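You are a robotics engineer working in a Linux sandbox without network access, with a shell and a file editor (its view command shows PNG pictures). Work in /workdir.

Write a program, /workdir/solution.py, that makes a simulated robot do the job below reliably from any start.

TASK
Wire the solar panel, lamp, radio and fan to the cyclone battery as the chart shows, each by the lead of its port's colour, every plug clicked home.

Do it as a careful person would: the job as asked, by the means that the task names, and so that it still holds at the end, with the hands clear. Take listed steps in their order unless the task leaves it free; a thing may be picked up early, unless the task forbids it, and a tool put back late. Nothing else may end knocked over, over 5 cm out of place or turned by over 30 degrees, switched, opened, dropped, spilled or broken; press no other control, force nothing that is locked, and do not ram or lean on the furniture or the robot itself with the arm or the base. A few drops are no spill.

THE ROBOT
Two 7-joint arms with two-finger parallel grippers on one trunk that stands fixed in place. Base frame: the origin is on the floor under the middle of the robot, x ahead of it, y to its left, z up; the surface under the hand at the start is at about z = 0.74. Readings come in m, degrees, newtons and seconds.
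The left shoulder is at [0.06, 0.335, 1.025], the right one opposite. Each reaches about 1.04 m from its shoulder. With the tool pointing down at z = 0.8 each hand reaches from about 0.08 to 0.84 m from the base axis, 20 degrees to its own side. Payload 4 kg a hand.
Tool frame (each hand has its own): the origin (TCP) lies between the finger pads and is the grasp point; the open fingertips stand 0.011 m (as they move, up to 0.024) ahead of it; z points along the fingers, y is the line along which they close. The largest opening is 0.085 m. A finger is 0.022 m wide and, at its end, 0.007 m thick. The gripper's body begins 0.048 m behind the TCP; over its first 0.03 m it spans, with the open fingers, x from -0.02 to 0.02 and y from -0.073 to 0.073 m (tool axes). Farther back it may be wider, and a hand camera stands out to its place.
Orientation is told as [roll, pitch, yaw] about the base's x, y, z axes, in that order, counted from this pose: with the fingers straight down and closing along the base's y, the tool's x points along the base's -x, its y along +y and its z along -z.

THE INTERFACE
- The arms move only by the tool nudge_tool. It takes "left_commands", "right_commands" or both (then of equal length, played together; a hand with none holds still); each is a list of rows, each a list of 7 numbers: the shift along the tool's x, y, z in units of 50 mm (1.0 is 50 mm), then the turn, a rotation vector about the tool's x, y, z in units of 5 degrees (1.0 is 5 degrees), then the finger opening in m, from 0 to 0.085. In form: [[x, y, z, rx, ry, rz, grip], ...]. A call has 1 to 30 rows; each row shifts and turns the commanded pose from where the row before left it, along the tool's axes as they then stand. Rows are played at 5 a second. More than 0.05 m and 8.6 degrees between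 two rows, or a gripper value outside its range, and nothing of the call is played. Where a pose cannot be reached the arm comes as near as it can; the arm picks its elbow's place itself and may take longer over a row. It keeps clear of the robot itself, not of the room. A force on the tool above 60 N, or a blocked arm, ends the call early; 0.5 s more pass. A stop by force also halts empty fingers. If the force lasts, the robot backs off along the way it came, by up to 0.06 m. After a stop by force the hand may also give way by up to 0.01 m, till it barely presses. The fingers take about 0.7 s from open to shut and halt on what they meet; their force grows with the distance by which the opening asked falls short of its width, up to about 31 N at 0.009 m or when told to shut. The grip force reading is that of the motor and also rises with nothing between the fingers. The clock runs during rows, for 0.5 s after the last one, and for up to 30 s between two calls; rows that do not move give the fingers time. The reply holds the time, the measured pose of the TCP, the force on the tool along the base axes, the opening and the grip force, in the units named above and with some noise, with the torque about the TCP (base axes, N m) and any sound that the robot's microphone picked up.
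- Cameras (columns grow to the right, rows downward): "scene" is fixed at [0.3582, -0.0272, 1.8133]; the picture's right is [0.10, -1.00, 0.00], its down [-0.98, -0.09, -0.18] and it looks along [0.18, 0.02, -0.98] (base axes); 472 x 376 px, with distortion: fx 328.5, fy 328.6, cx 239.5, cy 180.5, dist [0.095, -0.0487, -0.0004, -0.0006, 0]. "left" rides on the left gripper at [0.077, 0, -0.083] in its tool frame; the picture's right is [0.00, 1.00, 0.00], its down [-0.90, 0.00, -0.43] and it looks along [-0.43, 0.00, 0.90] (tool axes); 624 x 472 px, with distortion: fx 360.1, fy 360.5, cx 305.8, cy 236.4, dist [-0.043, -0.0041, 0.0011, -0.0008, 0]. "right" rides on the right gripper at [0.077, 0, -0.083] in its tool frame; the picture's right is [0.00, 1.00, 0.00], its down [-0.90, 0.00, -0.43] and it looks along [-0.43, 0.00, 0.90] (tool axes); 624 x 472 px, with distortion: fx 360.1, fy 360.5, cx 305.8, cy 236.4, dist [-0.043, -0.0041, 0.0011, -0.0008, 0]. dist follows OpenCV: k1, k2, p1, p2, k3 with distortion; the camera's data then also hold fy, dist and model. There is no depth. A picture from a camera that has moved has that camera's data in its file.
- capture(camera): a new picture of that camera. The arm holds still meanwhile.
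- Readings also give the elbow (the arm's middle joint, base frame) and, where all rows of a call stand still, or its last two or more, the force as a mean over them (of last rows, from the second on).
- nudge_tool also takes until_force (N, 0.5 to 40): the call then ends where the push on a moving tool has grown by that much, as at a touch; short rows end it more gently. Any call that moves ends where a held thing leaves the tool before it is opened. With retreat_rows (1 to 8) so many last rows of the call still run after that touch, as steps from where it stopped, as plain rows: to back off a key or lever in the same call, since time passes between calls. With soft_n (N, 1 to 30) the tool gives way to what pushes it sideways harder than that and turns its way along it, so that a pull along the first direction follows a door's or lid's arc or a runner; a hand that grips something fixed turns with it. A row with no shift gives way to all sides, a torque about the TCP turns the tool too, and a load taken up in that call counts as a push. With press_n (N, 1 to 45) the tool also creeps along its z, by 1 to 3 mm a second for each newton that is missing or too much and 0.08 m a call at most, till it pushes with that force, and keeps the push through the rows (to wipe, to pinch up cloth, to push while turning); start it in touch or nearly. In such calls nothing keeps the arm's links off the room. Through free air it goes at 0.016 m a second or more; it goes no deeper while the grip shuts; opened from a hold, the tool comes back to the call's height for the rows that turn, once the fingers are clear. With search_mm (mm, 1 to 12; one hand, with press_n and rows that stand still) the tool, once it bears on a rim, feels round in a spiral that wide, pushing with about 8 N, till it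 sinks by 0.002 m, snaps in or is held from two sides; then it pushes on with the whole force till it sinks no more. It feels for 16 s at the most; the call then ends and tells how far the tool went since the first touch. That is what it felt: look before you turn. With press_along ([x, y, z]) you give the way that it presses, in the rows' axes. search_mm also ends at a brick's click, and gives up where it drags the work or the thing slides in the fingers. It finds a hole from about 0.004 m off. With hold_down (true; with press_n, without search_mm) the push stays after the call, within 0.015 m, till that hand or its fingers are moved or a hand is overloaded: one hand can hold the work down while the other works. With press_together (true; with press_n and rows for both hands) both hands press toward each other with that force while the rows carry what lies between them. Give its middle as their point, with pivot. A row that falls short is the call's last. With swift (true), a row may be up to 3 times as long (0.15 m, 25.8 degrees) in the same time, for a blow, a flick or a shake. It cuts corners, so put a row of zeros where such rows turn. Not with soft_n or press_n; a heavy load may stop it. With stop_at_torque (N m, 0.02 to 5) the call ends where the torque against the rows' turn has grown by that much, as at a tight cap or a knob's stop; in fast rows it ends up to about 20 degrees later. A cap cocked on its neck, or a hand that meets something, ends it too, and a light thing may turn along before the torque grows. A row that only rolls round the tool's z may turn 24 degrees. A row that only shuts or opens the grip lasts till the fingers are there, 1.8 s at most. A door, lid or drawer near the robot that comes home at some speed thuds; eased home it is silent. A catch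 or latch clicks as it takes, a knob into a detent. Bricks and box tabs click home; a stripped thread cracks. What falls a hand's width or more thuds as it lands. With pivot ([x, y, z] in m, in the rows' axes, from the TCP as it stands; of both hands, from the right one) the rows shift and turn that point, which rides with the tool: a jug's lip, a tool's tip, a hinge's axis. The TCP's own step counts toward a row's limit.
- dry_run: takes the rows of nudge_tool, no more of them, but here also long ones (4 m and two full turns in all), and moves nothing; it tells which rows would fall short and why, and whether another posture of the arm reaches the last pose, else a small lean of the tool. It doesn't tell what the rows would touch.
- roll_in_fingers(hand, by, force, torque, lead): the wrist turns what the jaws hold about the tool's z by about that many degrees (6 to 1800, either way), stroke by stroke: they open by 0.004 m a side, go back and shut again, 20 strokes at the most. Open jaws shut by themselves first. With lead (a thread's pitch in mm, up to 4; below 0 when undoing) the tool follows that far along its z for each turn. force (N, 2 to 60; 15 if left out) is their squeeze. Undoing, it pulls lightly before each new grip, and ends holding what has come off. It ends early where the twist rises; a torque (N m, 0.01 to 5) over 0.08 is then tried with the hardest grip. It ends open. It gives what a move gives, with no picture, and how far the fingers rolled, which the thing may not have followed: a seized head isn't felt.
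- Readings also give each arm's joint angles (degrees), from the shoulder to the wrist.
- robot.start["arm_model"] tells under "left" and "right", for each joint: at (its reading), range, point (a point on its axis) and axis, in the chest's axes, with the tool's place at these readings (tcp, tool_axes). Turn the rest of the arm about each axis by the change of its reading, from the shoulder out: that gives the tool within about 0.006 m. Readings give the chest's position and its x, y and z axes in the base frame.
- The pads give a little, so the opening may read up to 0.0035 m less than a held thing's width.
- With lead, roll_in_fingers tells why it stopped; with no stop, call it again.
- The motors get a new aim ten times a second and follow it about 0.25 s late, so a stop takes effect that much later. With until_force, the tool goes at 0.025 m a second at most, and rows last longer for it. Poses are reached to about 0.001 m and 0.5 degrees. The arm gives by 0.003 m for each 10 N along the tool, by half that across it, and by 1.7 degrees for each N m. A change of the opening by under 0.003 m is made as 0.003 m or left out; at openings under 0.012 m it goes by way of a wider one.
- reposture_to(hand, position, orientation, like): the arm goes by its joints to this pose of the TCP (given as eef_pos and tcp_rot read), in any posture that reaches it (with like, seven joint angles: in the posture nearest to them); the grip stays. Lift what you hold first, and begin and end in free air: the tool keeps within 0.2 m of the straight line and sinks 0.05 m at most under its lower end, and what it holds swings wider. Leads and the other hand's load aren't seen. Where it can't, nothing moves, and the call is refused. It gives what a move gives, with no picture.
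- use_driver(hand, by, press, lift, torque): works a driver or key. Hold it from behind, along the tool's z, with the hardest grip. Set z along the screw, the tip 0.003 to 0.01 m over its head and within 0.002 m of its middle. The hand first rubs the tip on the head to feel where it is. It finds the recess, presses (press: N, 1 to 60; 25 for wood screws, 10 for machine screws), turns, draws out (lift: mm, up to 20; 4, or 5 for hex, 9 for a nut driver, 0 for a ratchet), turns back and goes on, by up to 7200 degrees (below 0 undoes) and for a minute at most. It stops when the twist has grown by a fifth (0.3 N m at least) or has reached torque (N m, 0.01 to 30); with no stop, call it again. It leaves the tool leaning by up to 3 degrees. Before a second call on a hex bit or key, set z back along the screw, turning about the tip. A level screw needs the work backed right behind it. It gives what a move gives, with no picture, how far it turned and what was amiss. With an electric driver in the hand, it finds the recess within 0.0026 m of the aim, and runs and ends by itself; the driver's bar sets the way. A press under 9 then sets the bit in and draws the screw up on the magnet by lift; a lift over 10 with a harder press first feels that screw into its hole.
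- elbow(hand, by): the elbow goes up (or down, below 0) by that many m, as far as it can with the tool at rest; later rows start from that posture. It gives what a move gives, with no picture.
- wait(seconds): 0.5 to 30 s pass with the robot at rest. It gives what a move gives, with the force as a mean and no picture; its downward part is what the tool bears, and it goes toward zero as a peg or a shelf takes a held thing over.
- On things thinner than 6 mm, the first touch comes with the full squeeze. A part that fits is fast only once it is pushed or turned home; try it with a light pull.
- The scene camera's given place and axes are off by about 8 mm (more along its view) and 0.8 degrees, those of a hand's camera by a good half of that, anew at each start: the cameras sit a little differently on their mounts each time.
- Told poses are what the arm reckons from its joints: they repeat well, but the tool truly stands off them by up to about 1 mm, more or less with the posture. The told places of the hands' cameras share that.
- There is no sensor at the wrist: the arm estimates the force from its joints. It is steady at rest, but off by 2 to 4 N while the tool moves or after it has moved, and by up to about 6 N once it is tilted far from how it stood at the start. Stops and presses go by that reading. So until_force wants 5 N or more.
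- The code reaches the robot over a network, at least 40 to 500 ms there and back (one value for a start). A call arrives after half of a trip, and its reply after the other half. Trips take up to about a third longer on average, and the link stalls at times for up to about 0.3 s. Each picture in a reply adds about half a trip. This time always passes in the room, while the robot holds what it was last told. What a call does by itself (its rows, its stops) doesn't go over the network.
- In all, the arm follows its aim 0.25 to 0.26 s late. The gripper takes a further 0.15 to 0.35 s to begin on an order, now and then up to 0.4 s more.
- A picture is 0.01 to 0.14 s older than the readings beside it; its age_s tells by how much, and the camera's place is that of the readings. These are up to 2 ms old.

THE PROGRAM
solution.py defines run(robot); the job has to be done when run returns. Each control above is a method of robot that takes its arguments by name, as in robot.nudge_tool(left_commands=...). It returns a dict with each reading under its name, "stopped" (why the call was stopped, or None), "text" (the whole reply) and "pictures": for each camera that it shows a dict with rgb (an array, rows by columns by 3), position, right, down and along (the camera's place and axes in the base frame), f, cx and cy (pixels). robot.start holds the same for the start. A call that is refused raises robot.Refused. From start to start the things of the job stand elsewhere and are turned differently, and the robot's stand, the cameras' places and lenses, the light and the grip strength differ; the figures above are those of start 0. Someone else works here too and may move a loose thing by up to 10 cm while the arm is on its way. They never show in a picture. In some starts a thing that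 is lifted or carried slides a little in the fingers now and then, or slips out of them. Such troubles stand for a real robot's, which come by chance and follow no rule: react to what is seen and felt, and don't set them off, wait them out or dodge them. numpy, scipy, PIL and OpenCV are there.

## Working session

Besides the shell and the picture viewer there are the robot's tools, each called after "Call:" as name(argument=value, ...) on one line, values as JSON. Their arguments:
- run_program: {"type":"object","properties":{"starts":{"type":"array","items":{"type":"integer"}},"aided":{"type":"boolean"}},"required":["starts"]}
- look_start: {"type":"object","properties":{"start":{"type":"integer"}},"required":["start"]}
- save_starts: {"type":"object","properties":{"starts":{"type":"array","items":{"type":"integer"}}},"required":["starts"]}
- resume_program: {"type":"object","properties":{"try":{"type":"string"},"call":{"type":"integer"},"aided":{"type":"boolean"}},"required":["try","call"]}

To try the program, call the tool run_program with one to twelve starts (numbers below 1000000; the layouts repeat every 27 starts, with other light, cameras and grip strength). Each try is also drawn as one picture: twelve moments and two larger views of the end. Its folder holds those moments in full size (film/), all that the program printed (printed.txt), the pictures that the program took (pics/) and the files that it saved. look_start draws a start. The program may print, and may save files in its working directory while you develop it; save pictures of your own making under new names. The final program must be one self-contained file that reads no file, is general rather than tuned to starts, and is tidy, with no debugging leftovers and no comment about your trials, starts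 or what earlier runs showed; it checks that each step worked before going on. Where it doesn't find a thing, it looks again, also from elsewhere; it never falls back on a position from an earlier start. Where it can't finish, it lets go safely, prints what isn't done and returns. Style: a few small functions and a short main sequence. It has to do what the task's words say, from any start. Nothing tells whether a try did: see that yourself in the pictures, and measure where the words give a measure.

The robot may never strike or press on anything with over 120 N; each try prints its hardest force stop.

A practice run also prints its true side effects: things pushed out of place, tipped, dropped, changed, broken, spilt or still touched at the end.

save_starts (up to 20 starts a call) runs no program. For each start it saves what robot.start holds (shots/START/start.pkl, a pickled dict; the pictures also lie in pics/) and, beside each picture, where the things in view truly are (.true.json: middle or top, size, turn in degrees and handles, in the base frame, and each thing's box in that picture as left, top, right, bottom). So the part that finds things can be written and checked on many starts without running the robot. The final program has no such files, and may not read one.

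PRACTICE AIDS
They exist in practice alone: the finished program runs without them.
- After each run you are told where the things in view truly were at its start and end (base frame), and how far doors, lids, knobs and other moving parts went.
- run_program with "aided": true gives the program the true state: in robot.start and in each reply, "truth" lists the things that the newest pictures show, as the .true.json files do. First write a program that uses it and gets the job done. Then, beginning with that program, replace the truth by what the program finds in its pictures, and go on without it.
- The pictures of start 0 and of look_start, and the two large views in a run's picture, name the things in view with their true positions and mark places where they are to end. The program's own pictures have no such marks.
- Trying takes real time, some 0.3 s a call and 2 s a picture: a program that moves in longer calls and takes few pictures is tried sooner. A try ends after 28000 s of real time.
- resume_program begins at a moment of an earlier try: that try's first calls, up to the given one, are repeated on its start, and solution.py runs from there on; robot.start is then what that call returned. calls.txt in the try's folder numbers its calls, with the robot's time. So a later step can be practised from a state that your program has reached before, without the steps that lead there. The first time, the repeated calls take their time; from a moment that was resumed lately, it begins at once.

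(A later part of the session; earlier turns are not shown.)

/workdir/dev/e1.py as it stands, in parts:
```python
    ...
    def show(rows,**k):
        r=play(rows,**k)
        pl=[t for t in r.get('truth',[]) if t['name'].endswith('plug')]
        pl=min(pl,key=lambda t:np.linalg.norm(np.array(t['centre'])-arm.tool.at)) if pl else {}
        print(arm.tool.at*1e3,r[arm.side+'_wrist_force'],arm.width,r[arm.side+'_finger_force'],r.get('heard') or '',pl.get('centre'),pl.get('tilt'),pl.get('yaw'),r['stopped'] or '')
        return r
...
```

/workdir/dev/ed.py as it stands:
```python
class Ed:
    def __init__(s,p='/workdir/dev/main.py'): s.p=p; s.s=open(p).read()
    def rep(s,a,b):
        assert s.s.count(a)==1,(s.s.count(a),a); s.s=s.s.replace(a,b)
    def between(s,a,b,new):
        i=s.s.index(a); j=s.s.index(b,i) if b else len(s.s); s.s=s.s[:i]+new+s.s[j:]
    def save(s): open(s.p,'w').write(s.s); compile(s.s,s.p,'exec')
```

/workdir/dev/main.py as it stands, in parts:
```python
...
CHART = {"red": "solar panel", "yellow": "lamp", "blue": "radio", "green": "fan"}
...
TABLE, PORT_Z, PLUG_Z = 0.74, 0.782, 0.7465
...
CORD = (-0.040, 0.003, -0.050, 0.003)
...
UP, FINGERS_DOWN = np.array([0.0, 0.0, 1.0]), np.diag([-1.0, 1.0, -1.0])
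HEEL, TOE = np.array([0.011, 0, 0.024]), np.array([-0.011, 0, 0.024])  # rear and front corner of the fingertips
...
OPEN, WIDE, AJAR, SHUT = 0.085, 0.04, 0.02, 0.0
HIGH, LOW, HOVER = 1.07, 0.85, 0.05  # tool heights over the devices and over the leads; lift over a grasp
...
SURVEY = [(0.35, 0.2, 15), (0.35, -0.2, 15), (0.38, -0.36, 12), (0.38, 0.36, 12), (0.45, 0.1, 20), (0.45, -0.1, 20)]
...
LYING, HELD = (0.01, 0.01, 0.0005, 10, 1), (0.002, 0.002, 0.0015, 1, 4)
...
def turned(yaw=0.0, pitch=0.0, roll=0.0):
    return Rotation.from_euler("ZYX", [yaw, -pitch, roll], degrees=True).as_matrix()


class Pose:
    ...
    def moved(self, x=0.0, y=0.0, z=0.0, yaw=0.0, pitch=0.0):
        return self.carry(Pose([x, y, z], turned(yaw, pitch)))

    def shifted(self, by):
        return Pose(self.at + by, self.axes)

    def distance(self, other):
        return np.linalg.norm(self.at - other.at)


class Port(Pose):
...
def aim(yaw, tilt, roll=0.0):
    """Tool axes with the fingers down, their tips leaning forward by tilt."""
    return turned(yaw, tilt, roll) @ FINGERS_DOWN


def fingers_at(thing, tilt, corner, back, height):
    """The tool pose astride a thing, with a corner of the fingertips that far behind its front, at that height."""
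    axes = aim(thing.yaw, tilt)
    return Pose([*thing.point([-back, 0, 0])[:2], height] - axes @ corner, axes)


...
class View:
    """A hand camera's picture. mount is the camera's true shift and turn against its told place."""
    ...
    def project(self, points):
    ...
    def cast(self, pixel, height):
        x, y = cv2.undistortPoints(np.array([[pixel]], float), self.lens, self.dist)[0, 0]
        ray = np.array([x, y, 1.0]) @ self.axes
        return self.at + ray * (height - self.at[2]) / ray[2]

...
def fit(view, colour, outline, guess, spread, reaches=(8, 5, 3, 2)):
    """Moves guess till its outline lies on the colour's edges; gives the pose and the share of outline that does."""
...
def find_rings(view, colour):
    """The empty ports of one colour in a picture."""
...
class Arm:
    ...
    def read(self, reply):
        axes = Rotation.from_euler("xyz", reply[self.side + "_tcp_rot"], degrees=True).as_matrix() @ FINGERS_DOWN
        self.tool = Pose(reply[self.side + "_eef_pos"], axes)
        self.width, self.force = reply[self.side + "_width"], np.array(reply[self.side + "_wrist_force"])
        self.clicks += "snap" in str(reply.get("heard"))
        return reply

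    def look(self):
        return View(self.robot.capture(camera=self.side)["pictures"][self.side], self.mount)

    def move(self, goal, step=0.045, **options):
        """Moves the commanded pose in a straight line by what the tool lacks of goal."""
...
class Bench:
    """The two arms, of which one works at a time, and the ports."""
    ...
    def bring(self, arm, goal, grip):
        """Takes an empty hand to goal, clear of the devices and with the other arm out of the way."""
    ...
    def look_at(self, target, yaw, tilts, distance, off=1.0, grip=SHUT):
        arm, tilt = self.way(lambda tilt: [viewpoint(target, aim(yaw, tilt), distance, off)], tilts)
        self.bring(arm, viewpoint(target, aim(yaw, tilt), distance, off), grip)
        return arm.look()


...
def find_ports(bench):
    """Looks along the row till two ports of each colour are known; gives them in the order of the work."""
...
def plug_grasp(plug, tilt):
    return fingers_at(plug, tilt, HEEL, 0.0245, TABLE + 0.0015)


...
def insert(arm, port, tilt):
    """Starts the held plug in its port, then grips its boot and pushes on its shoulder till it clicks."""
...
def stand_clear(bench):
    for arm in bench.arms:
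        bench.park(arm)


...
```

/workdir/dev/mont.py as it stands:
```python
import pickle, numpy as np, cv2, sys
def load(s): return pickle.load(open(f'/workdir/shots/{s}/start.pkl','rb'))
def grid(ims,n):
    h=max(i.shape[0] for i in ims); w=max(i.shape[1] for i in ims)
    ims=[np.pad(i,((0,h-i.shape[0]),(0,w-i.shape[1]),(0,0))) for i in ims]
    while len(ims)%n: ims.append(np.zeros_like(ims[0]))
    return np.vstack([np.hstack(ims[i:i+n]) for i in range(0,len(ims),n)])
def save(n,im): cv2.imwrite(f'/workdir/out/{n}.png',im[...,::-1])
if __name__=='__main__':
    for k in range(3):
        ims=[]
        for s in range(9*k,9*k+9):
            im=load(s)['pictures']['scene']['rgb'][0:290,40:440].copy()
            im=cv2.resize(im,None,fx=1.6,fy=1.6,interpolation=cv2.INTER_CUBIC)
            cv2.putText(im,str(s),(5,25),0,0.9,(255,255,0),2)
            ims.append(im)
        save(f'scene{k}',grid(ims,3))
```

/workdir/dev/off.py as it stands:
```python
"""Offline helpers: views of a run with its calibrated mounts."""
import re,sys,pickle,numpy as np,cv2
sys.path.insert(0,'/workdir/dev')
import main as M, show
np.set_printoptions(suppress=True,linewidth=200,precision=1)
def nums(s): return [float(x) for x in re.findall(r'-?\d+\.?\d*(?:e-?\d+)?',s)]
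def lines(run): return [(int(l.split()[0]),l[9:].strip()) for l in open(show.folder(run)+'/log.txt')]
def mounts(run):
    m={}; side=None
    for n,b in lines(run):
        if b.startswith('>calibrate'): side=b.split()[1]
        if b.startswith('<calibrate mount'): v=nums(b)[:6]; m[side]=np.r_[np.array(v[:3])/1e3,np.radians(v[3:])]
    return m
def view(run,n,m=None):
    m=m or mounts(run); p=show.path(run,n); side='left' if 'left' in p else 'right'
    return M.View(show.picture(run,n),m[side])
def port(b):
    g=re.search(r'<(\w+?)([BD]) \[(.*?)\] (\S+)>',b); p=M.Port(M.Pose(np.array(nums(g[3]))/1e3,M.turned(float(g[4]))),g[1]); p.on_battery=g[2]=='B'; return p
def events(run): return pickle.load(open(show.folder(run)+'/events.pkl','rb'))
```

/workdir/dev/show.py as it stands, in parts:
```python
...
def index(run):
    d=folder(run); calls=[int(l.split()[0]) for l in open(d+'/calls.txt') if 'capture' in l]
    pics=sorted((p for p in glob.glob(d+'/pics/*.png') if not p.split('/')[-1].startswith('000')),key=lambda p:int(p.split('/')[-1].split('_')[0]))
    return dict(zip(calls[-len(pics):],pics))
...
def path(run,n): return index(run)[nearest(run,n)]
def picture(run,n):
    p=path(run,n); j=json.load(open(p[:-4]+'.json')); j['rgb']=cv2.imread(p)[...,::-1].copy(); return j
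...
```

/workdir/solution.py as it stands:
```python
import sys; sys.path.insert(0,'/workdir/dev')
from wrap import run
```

View /workdir/out/show.png

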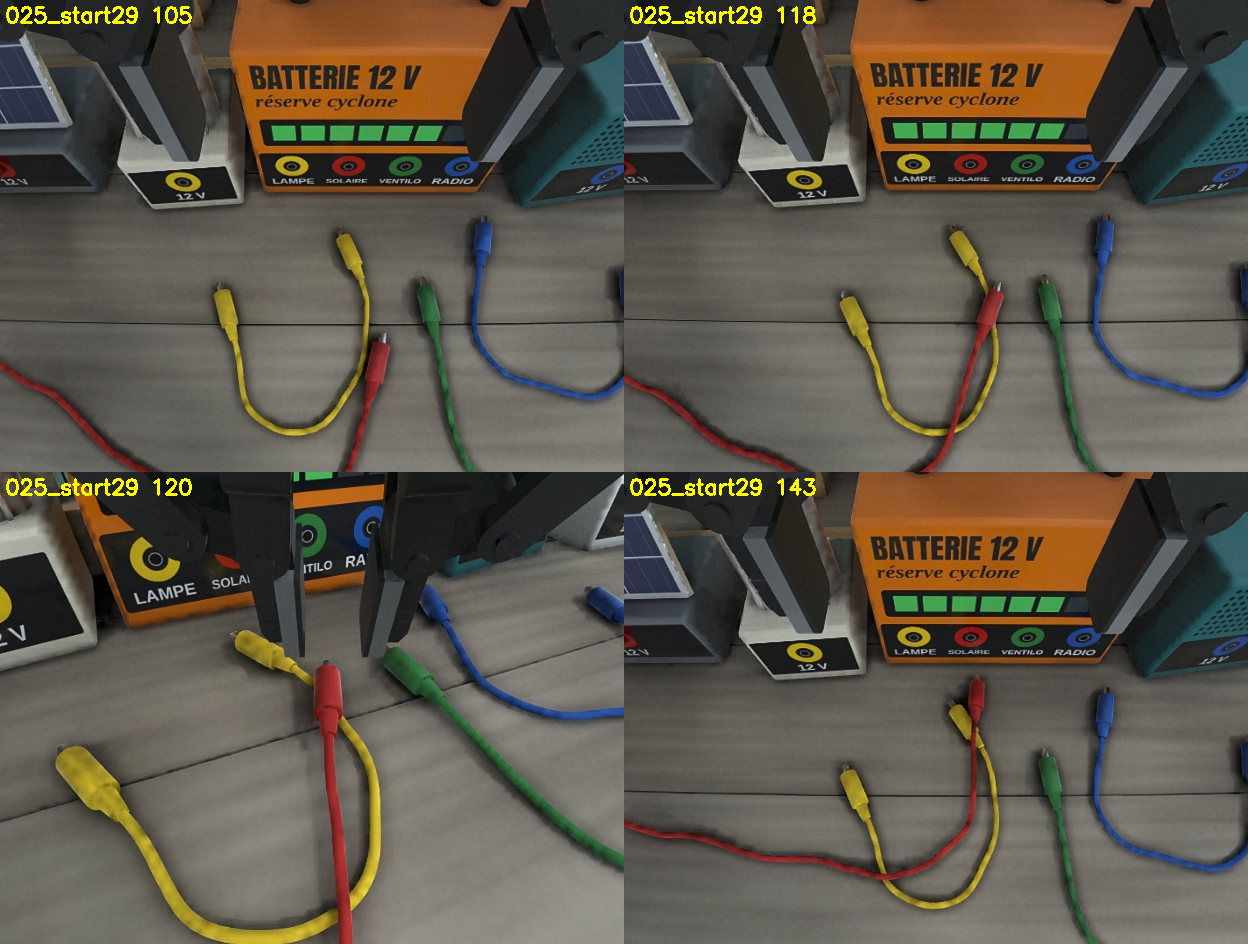

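```bash
cd /workdir/dev; cat > t16.py <<'EOF'
from off import *
import glob,os
rows=[]
for d in sorted(glob.glob('/workdir/runs/02[45]_*')):
    run=os.path.basename(d); L=lines(run); m=mounts(run)
    for i,(n,b) in enumerate(L):
        if b.startswith('>pick'):
            colour=b.split()[-2]
            j=next((k for k in range(i,i+12) if L[k][1].startswith('~fit')),None)
            if j is None: continue
            v=nums(L[j][1]); at=np.array(v[:3])/1e3; yaw=v[3]; err=np.array(v[9:12])
            true=at-M.turned(0)@err/1e3
            vw=view(run,L[j][0],m)
            p,s=M.fit(vw,colour,M.plug_outline,M.Pose(at,M.turned(yaw)),(0.01,0.01,0.005,10,1),(6,3,2,2))
            rows.append((run,L[j][0],colour,v[5],s,(true[2]-M.PLUG_Z)*1e3,(p.at[2]-M.PLUG_Z)*1e3))
for r in rows:
    if abs(r[5])>1 or abs(r[6])>2 or r[3]<0.75: print(r[0],r[1],r[2],np.round(r[3:],2).tolist())
e=np.array([r[6]-r[5] for r in rows]); print(len(e),e.mean(),e.std(),np.percentile(e,[0,5,50,95,100]))
EOF
python3 t16.py
cat > t17.py <<'EOF'
from off import *
run='025_start45'
for n in (5,9,11,15,17,21,25,29):
    p=show.path(run,n); v=M.View(show.picture(run,n),np.zeros(6))
    print(n,[(c,(v.cast(v.project(r.at),M.PORT_Z)[:2]*1e3).round().tolist()) for c in M.CHART for r in M.find_rings(v,c)])
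EOF
python3 t17.py; python3 show.py 025_start45 5 9 11 17 21 29
```

```text
024_start127 265 blue [0.97, 0.98, -0.5, 2.08]
024_start127 350 green [0.94, 0.98, -0.5, 2.14]
024_start21 88 red [0.84, 0.95, 0.5, 2.43]
024_start23 303 green [0.95, 1.0, -0.5, 2.34]
025_start29 120 red [0.61, 0.88, 5.1, 5.51]
025_start29 157 red [0.66, 0.73, 6.7, 5.69]
025_start29 198 red [0.42, 0.67, 6.4, 3.54]
025_start29 224 red [0.98, 0.99, 1.1, 0.3]
025_start30 169 yellow [0.74, 0.75, 0.5, 0.63]
025_start31 351 green [0.98, 0.98, -0.5, 2.25]
025_start37 311 green [0.95, 0.98, -0.5, 2.63]
025_start52 230 blue [0.89, 0.88, 1.0, -0.83]
025_start52 244 blue [0.89, 0.91, 1.1, -0.92]
127 0.4977851585702853 1.099602468886313 [-2.9 -1.6  0.5  2.3  3.1]
5 [('red', [455.0, -84.0]), ('red', [440.0, 220.0]), ('yellow', [435.0, 82.0])]
9 [('red', [445.0, -80.0]), ('yellow', [445.0, -33.0]), ('blue', [446.0, -173.0]), ('blue', [430.0, -281.0]), ('green', [445.0, -126.0])]
11 [('red', [445.0, -79.0]), ('blue', [445.0, -174.0]), ('blue', [430.0, -281.0]), ('green', [445.0, -127.0])]
15 [('red', [439.0, 219.0]), ('yellow', [434.0, 80.0])]
17 [('red', [455.0, -82.0]), ('red', [440.0, 221.0])]
21 [('yellow', [446.0, -33.0]), ('blue', [446.0, -174.0]), ('blue', [430.0, -281.0])]
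25 [('red', [455.0, -83.0]), ('red', [440.0, 220.0]), ('yellow', [435.0, 82.0])]
29 [('red', [445.0, -79.0]), ('yellow', [444.0, -32.0]), ('blue', [445.0, -173.0]), ('blue', [430.0, -281.0]), ('green', [445.0, -126.0]), ('green', [443.0, -438.0])]
```

View /workdir/out/show.png

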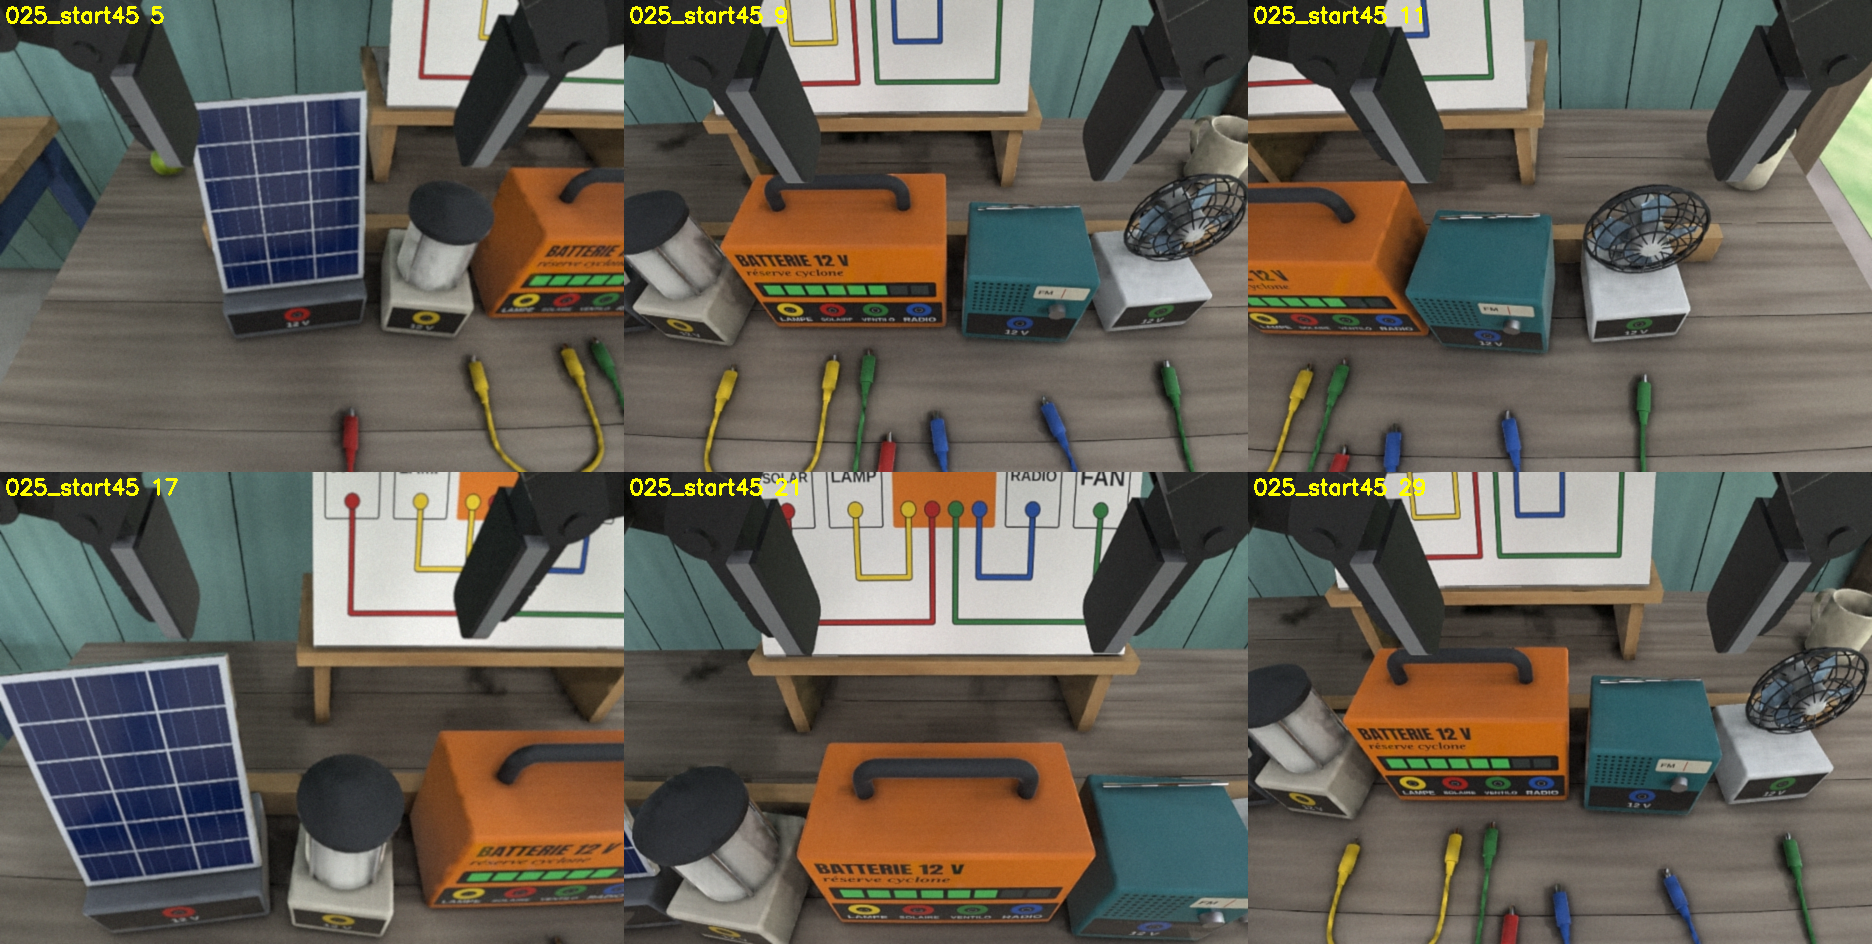

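```bash
cd /workdir/dev; cat > t18.py <<'EOF'
from off import *
import glob,os
rows=[]
for d in sorted(glob.glob('/workdir/runs/02[1345]_*')):
    run=os.path.basename(d); L=lines(run); m=mounts(run)
    for i,(n,b) in enumerate(L):
        if b.startswith('>pick'):
            colour=b.split()[-2]; g=nums(b)
            j=next((k for k in range(i,i+12) if L[k][1].startswith('~fit')),None)
            if j is None: continue
            v=nums(L[j][1]); at=np.array(v[:3])/1e3; yaw=v[3]; err=np.array(v[9:12])
            true=at-err/1e3
            vw=view(run,L[j][0],m); guess=M.Pose(np.array(g[:3])/1e3,M.turned(g[3]))
            f=[M.fit(vw,colour,M.plug_outline,guess.moved(z=z),M.LYING,(12,6,3,2)) for z in (0,0.006)]
            rows.append((run,L[j][0],colour,(true[2]-M.PLUG_Z)*1e3,f[0][1],f[1][1],*((f[1][0].at-true)*1e3)))
for r in rows:
    if abs(r[3])>1 or r[5]-r[4]>-0.05: print(r[0],r[1],r[2],np.round(r[3:],2).tolist())
e=np.array([r[5]-r[4] for r in rows]); print(len(e),np.percentile(e,[0,5,50,95,100]).round(2).tolist())
EOF
python3 t18.py
```

```text
021_start11 63 red [-0.5, 0.92, 0.89, -4.58, -0.7, 6.43]
021_start11 104 red [0.8, 0.84, 0.87, -3.97, 1.91, 5.13]
021_start12 89 red [0.5, 0.9, 0.85, -6.66, 0.37, 5.4]
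021_start16 150 yellow [0.8, 0.7, 0.66, -6.84, -0.06, 5.12]
023_start128 207 yellow [0.5, 0.31, 0.28, -3.57, 4.89, 5.49]
024_start21 88 red [0.5, 0.82, 0.86, -6.11, 0.77, 5.43]
024_start23 303 green [-0.5, 0.95, 0.91, -3.74, -0.25, 6.43]
024_start26 88 red [0.5, 0.97, 0.95, -5.0, 0.53, 5.36]
025_start29 120 red [5.1, 0.61, 0.85, 1.31, 1.85, 0.94]
025_start29 157 red [6.7, 0.63, 0.75, 4.37, 1.01, -0.66]
025_start29 198 red [6.4, 0.49, 0.7, 7.46, -0.43, -0.39]
025_start29 224 red [1.1, 0.98, 0.75, -5.54, 0.0, 4.82]
025_start30 78 red [-0.5, 0.82, 0.79, -5.69, 1.32, 6.47]
025_start37 311 green [-0.5, 0.95, 0.92, -4.5, -0.67, 6.45]
025_start52 230 blue [1.0, 0.89, 0.7, -7.13, 3.59, 4.92]
025_start52 244 blue [1.1, 0.89, 0.71, -5.72, 4.16, 4.83]
198 [-0.42, -0.28, -0.15, -0.04, 0.24]
```

```bash
cd /workdir/dev; cat > e33.py <<'EOF'
from ed import Ed
e = Ed()
e.between('SURVEY = ', 'CALIBRATION = ', '''SURVEY = [0.2, -0.2, -0.38, -0.12, 0.12, 0.38]  # y
''')
e.between('def find_ports(bench):', '        pairs = [[p for p in ports', '''def find_ports(bench):
    """Looks along the row, from high up and then from nearer, till two ports of each colour are known."""
    bench.ports = ports = []
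    for count, y in enumerate(SURVEY):
        if count > 1 and ports:
            view = bench.look_at(np.array([bench.aisle + 0.07, y, PORT_Z]), 0, (15, 10), 0.28)
        else:
            arm = bench.arms[int(y < 0)]
            bench.bring(arm, Pose([0.35, y, HIGH], aim(0, 15)), OPEN)
            view = arm.look()
        for colour in CHART:
            for ring in find_rings(view, colour):
                ring.at = view.cast(view.project(ring.at), PORT_Z)
                ports[:] = [p for p in ports if p.colour != colour or p.distance(ring) > 0.05] + [Port(ring, colour)]
''')
e.rep('''            return sum(pairs, [])
''', '''            ports[:] = sum(pairs, [])
            return
''')
e.rep('''    bench.ports = find_ports(bench)
''', '''    find_ports(bench)
''')
e.rep('''if not port.filled] if bench.ports else ["every port"]''', '''if not port.filled] if ready else ["every port"]''')
e.rep('''    return fingers_at(plug, tilt, HEEL, 0.0245, TABLE + 0.0015)''', '''    return fingers_at(plug, tilt, HEEL, 0.0245, TABLE + 0.0015 + CORD_WIDTH * (plug.at[2] > PLUG_Z + 0.003))''')
e.save()
EOF
sed -n '/^def take_out/,/^def fetchable/p' main.py
```

```text
def take_out(bench, port, choice):
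    """Takes a plug that hangs loose in its port back to the table."""
    def poses(tilt):
        return [boot_grasp(port, tilt, 0.022), plug_grasp(port.moved(-0.08), tilt)]
    arm, tilt = bench.way(poses, (15, 10), choice)
    start, end = poses(tilt)
    bench.bring(arm, start.moved(z=-HOVER), AJAR)
    take(arm, start, (0.003, 0.016))
    put_back(bench, arm, end)


def fetchable_plug(bench, port, attempt):
```

```bash
cd /workdir/dev; python3 - <<'EOF'
s=open('e33.py').read()
s=s[:s.index("e.rep('''    return fingers_at(plug")]+'''e.rep("HEEL, 0.0245, TABLE + 0.0015)", "HEEL, 0.0245, plug.at[2] - 0.005)")
e.rep("plug_grasp(port.moved(-0.08), tilt)]", "plug_grasp(port.moved(-0.08, 0, PLUG_Z - PORT_Z), tilt)]")
e.rep("""    \\"\\"\\"Takes a plug off the table; gives its pose in the tool's frame.\\"\\"\\"
""", """    \\"\\"\\"Takes a plug that lies on the table or across a cord; gives its pose in the tool's frame.\\"\\"\\"
""")
e.rep("""    plug, score = fit(arm.look(), colour, plug_outline, plug, LYING, (12, 6, 3, 2))
""", """    view = arm.look()
    flat, raised = (fit(view, colour, plug_outline, plug.moved(z=z), LYING, (12, 6, 3, 2)) for z in (0, 2 * CORD[1]))
    plug, score = raised if raised[1] > flat[1] + 0.08 else flat
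""")
e.rep("(0.035 if arm.width > 0.008 else 0.012) * UP", "(0.025 + 0.4 * spot.distance(plug)) * UP")
e.rep("""    arm.move(tool.shifted(0.02 * UP), 0.02, until_force=7)
""", """    arm.move(Pose([*tool.at[:2], arm.tool.at[2]], tool.axes), 0.02, until_force=7)
""")
e.rep("Carries a held lead to that pose, or as far as it comes without a pull, and leaves it on the table.", "Carries a held lead over to that pose, or as far as it comes without a pull, and leaves it on the table.")
e.save()
'''
open('e33.py','w').write(s)
EOF
python3 e33.py; diff main_v4.py main.py; grep -n "find_ports" wrap.py summ.py; sed -n 54,90p wrap.py
```

```text
33c33
< SURVEY = [(0.35, 0.2, 15), (0.35, -0.2, 15), (0.38, -0.36, 12), (0.38, 0.36, 12), (0.45, 0.1, 20), (0.45, -0.1, 20)]
---
> SURVEY = [0.2, -0.2, -0.38, -0.12, 0.12, 0.38]  # y
447,452c447,455
<     """Looks along the row till two ports of each colour are known; gives them in the order of the work."""
<     ports = []
<     for x, y, tilt in SURVEY:
<         arm = bench.arms[int(y < 0)]
<         bench.bring(arm, Pose([x, y, HIGH], aim(0, tilt)), OPEN)
<         view = arm.look()
---
>     """Looks along the row, from high up and then from nearer, till two ports of each colour are known."""
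>     bench.ports = ports = []
>     for count, y in enumerate(SURVEY):
>         if count > 1 and ports:
>             view = bench.look_at(np.array([bench.aisle + 0.07, y, PORT_Z]), 0, (15, 10), 0.28)
>         else:
>             arm = bench.arms[int(y < 0)]
>             bench.bring(arm, Pose([0.35, y, HIGH], aim(0, 15)), OPEN)
>             view = arm.look()
456c459
<                 ports = [p for p in ports if p.colour != colour or p.distance(ring) > 0.05] + [Port(ring, colour)]
---
>                 ports[:] = [p for p in ports if p.colour != colour or p.distance(ring) > 0.05] + [Port(ring, colour)]
463c466,467
<             return sum(pairs, [])
---
>             ports[:] = sum(pairs, [])
>             return
572c576
<     return fingers_at(plug, tilt, HEEL, 0.0245, TABLE + 0.0015)
---
>     return fingers_at(plug, tilt, HEEL, 0.0245, plug.at[2] - 0.005)
606,607c610,611
<     """Carries a held lead to that pose, or as far as it comes without a pull, and leaves it on the table."""
<     arm.move(tool.shifted(0.02 * UP), 0.02, until_force=7)
---
>     """Carries a held lead over to that pose, or as far as it comes without a pull, and leaves it on the table."""
>     arm.move(Pose([*tool.at[:2], arm.tool.at[2]], tool.axes), 0.02, until_force=7)
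637c641
<     arm.move(arm.tool.shifted((0.035 if arm.width > 0.008 else 0.012) * UP), 0.005)
---
>     arm.move(arm.tool.shifted((0.025 + 0.4 * spot.distance(plug)) * UP), 0.005)
642c646
<     """Takes a plug off the table; gives its pose in the tool's frame."""
---
>     """Takes a plug that lies on the table or across a cord; gives its pose in the tool's frame."""
644c648,650
<     plug, score = fit(arm.look(), colour, plug_outline, plug, LYING, (12, 6, 3, 2))
---
>     view = arm.look()
>     flat, raised = (fit(view, colour, plug_outline, plug.moved(z=z), LYING, (12, 6, 3, 2)) for z in (0, 2 * CORD[1]))
>     plug, score = raised if raised[1] > flat[1] + 0.08 else flat
695c701
<         return [boot_grasp(port, tilt, 0.022), plug_grasp(port.moved(-0.08), tilt)]
---
>         return [boot_grasp(port, tilt, 0.022), plug_grasp(port.moved(-0.08, 0, PLUG_Z - PORT_Z), tilt)]
737c743
<     bench.ports = find_ports(bench)
---
>     find_ports(bench)
768c774
<     undone = [str(port) for port in bench.ports if not port.filled] if bench.ports else ["every port"]
---
>     undone = [str(port) for port in bench.ports if not port.filled] if ready else ["every port"]
summ.py:29:        elif 'TROUBLE' in b and w in('<examine','<find_ports'): out.append(f'{n} {b}')
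def traced(f):
    @functools.wraps(f)
    def g(*a,**k):
        log('>'+f.__name__,*map(fmt,a[:1] if f.__name__=='push' else a)); S['depth']+=1
        try: r=f(*a,**k)
        except M.Trouble as e: S['depth']-=1; log('<'+f.__name__,'TROUBLE',e); raise
        S['depth']-=1; log('<'+f.__name__,fmt(r),*[fmt(x) for x in a if isinstance(x,M.Port)]); return r
    return g
QUIET='rim_outline boot_outline turned tint circle normals ring_outline hull within plug_outline edge_offsets fit find_rings plug_pattern aim viewpoint fingers_at plug_grasp boot_grasp lookouts errand crowding follow_lead persist run'.split()
M.Arm.push.__name__='push'
import types
for n,f in list(vars(M).items()):
    if isinstance(f,types.FunctionType) and f.__module__=='main' and n not in QUIET+getattr(M,'_Q',[]) and n not in open('/workdir/dev/quiet.txt').read().split(): setattr(M,n,traced(f))
M.Arm.push=traced(M.Arm.push)
cr0=M.crowding
def crowding(view,colour,spot,*a):
    c=cr0(view,colour,spot,*a)
    if sys._getframe(1).f_code.co_name=='plug_in': log('~crowd',round(c,3))
    return c
M.crowding=crowding
def run(robot):
    shutil.copy('/workdir/dev/main.py','main_used.py'); t=time.time()
    try: M.run(Proxy(robot))
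    finally: pickle.dump(EV,open('events.pkl','wb')); log('real',round(time.time()-t))
```

```bash
cd /workdir/dev; cat stub.sh; cat > x2.py <<'EOF'
import sys; sys.path.insert(0,'/workdir/dev')
import main as M, numpy as np
def run(robot):
    bench=M.Bench(robot); M.stand_clear(bench)
    f=M.find_rings; n=[0]
    def g(view,colour):
        n[0]+=1; r=f(view,colour)
        if n[0]<=8: r=r[:1] if colour=='blue' else []
        return r
    M.find_rings=g
    try: M.find_ports(bench)
    except M.Trouble as e: print(e)
    print(n[0]//4,[(p.colour,(p.at[:2]*1e3).round().tolist()) for p in bench.ports])
    M.stand_clear(bench)
EOF
./stub.sh x2
```

```text
#!/bin/bash
printf "import sys; sys.path.insert(0,'/workdir/dev')\nfrom ${1:-wrap} import run\n" > /workdir/solution.py
```

Call:
run_program(starts=[45,127,41], aided=true)

```text
start 45: the program ran to its end; ended at 47 s after 17 calls; force stops 0; side effects: none; picture: runs/026_start45/film.png
truly, at the start (base frame, m): red lead middle [0.213, 0.018, 0.74]; red plug middle [0.317, -0.144, 0.747], turned -92.0 degrees; red plug middle [0.33, 0.171, 0.746], turned -94.0 degrees; yellow lead middle [0.317, -0.025, 0.743]; yellow plug middle [0.395, -0.077, 0.746], turned -90.0 degrees; yellow plug middle [0.383, 0.032, 0.746], turned -90.0 degrees; blue lead middle [0.272, -0.262, 0.745]; blue plug middle [0.337, -0.192, 0.746], turned -81.0 degrees; blue plug middle [0.351, -0.305, 0.746], turned -74.0 degrees; green lead middle [0.278, -0.268, 0.743]; green plug middle [0.402, -0.116, 0.746], turned -90.0 degrees; green plug middle [0.385, -0.436, 0.746], turned -99.0 degrees; cyclone battery middle [0.505, -0.1, 0.835], turned -90.0 degrees; storm lamp middle [0.484, 0.081, 0.827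], turned -97.0 degrees; wiring chart middle [0.794, -0.1, 1.005], turned -90.0 degrees; solar panel middle [0.488, 0.232, 0.862], turned -82.0 degrees
truly, at the end (base frame, m): red lead middle [0.213, 0.018, 0.74]; red plug middle [0.317, -0.144, 0.747], turned -92.0 degrees; red plug middle [0.33, 0.171, 0.746], turned -94.0 degrees; yellow lead middle [0.317, -0.025, 0.743]; yellow plug middle [0.395, -0.077, 0.746], turned -90.0 degrees; yellow plug middle [0.383, 0.032, 0.746], turned -90.0 degrees; blue lead middle [0.272, -0.262, 0.745]; blue plug middle [0.337, -0.192, 0.746], turned -81.0 degrees; blue plug middle [0.351, -0.305, 0.746], turned -74.0 degrees; green lead middle [0.278, -0.268, 0.743]; green plug middle [0.402, -0.116, 0.746], turned -90.0 degrees; green plug middle [0.385, -0.436, 0.746], turned -99.0 degrees; battery fan middle [0.5, -0.43, 0.838], turned -86.0 degrees; storm radio middle [0.488, -0.281, 0.808], turned -94.0 degrees; solar panel middle [0.488, 0.232, 0.862], turned -82.0 degrees
5 [('red', [430.0, 222.0]), ('red', [448.0, -79.0]), ('yellow', [427.0, 85.0]), ('yellow', [448.0, -32.0]), ('blue', [432.0, -281.0]), ('blue', [448.0, -173.0]), ('green', [444.0, -437.0]), ('green', [449.0, -126.0])]

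start 127: the program ran to its end; ended at 42 s after 17 calls; force stops 0; side effects: none; picture: runs/026_start127/film.png
truly, at the start (base frame, m): red lead middle [0.423, 0.088, 0.743]; red plug middle [0.536, -0.067, 0.746], turned -92.0 degrees; red plug middle [0.533, 0.244, 0.746], turned -92.0 degrees; yellow lead middle [0.445, 0.05, 0.743]; yellow plug middle [0.534, 0.02, 0.746], turned -75.0 degrees; yellow plug middle [0.494, 0.123, 0.746], turned -75.0 degrees; blue lead middle [0.408, -0.226, 0.743]; blue plug middle [0.489, -0.169, 0.746], turned -92.0 degrees; blue plug middle [0.474, -0.293, 0.746], turned -92.0 degrees; green lead middle [0.362, -0.3, 0.739]; green plug middle [0.475, -0.14, 0.746], turned -88.0 degrees; green plug middle [0.473, -0.46, 0.746], turned -88.0 degrees; storm radio middle [0.632, -0.289, 0.808], turned -93.0 degrees; battery fan middle [0.643, -0.439, 0.838], turned -78.0 degrees; cyclone battery middle [0.634, -0.099, 0.835], turned -85.0 degrees; storm lamp middle [0.639, 0.073, 0.827], turned -96.0 degrees
truly, at the end (base frame, m): red lead middle [0.423, 0.088, 0.743]; red plug middle [0.536, -0.067, 0.746], turned -92.0 degrees; red plug middle [0.533, 0.244, 0.746], turned -92.0 degrees; yellow lead middle [0.445, 0.05, 0.743]; yellow plug middle [0.534, 0.02, 0.746], turned -75.0 degrees; yellow plug middle [0.494, 0.123, 0.746], turned -75.0 degrees; blue lead middle [0.408, -0.226, 0.743]; blue plug middle [0.489, -0.169, 0.746], turned -92.0 degrees; blue plug middle [0.474, -0.293, 0.746], turned -92.0 degrees; green lead middle [0.362, -0.3, 0.739]; green plug middle [0.475, -0.14, 0.746], turned -88.0 degrees; green plug middle [0.473, -0.46, 0.746], turned -88.0 degrees; battery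 fan middle [0.643, -0.439, 0.838], turned -78.0 degrees
5 [('red', [583.0, 222.0]), ('red', [584.0, -92.0]), ('yellow', [589.0, 72.0]), ('yellow', [580.0, -43.0]), ('blue', [583.0, -297.0]), ('blue', [591.0, -180.0]), ('green', [594.0, -455.0]), ('green', [586.0, -131.0])]

start 41: the program ran to its end; ended at 54 s after 23 calls; force stops 0; side effects: none; picture: runs/026_start41/film.png
truly, at the start (base frame, m): red lead middle [0.23, 0.239, 0.743]; red plug middle [0.333, 0.077, 0.747], turned -95.0 degrees; red plug middle [0.349, 0.388, 0.746], turned -95.0 degrees; yellow lead middle [0.323, 0.112, 0.743]; yellow plug middle [0.404, 0.066, 0.746], turned -86.0 degrees; yellow plug middle [0.384, 0.174, 0.746], turned -86.0 degrees; blue lead middle [0.276, -0.05, 0.743]; blue plug middle [0.373, -0.031, 0.746], turned -116.0 degrees; blue plug middle [0.309, -0.138, 0.746], turned -115.0 degrees; green lead middle [0.261, -0.137, 0.743]; green plug middle [0.391, 0.01, 0.746], turned -95.0 degrees; green plug middle [0.354, -0.309, 0.746], turned -95.0 degrees; storm radio middle [0.477, -0.137, 0.808], turned -82.0 degrees; battery fan middle [0.478, -0.287, 0.838], turned -101.0 degrees; cyclone battery middle [0.496, 0.057, 0.835], turned -90.0 degrees; storm lamp middle [0.481, 0.229, 0.827], turned -95.0 degrees
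truly, at the end (base frame, m): red lead middle [0.23, 0.239, 0.743]; red plug middle [0.333, 0.077, 0.747], turned -95.0 degrees; red plug middle [0.349, 0.388, 0.746], turned -95.0 degrees; yellow lead middle [0.323, 0.112, 0.743]; yellow plug middle [0.404, 0.066, 0.746], turned -86.0 degrees; yellow plug middle [0.384, 0.174, 0.746], turned -86.0 degrees; blue lead middle [0.276, -0.05, 0.743]; blue plug middle [0.373, -0.031, 0.746], turned -116.0 degrees; blue plug middle [0.309, -0.138, 0.746], turned -115.0 degrees; green lead middle [0.261, -0.137, 0.743]; green plug middle [0.391, 0.01, 0.746], turned -95.0 degrees; green plug middle [0.354, -0.309, 0.746], turned -95.0 degrees; solar panel middle [0.496, 0.367, 0.862], turned -91.0 degrees; battery fan middle [0.478, -0.287, 0.838], turned -101.0 degrees; storm lamp middle [0.481, 0.229, 0.827], turned -95.0 degrees
6 [('red', [448.0, 367.0]), ('red', [444.0, 86.0]), ('yellow', [432.0, 233.0]), ('yellow', [444.0, 134.0]), ('blue', [425.0, -138.0]), ('blue', [443.0, -9.0]), ('green', [425.0, -273.0]), ('green', [443.0, 38.0])]
```

```bash
cd /workdir/dev; ./stub.sh; cp main.py main_v5.py
```

```text
(no output)
```

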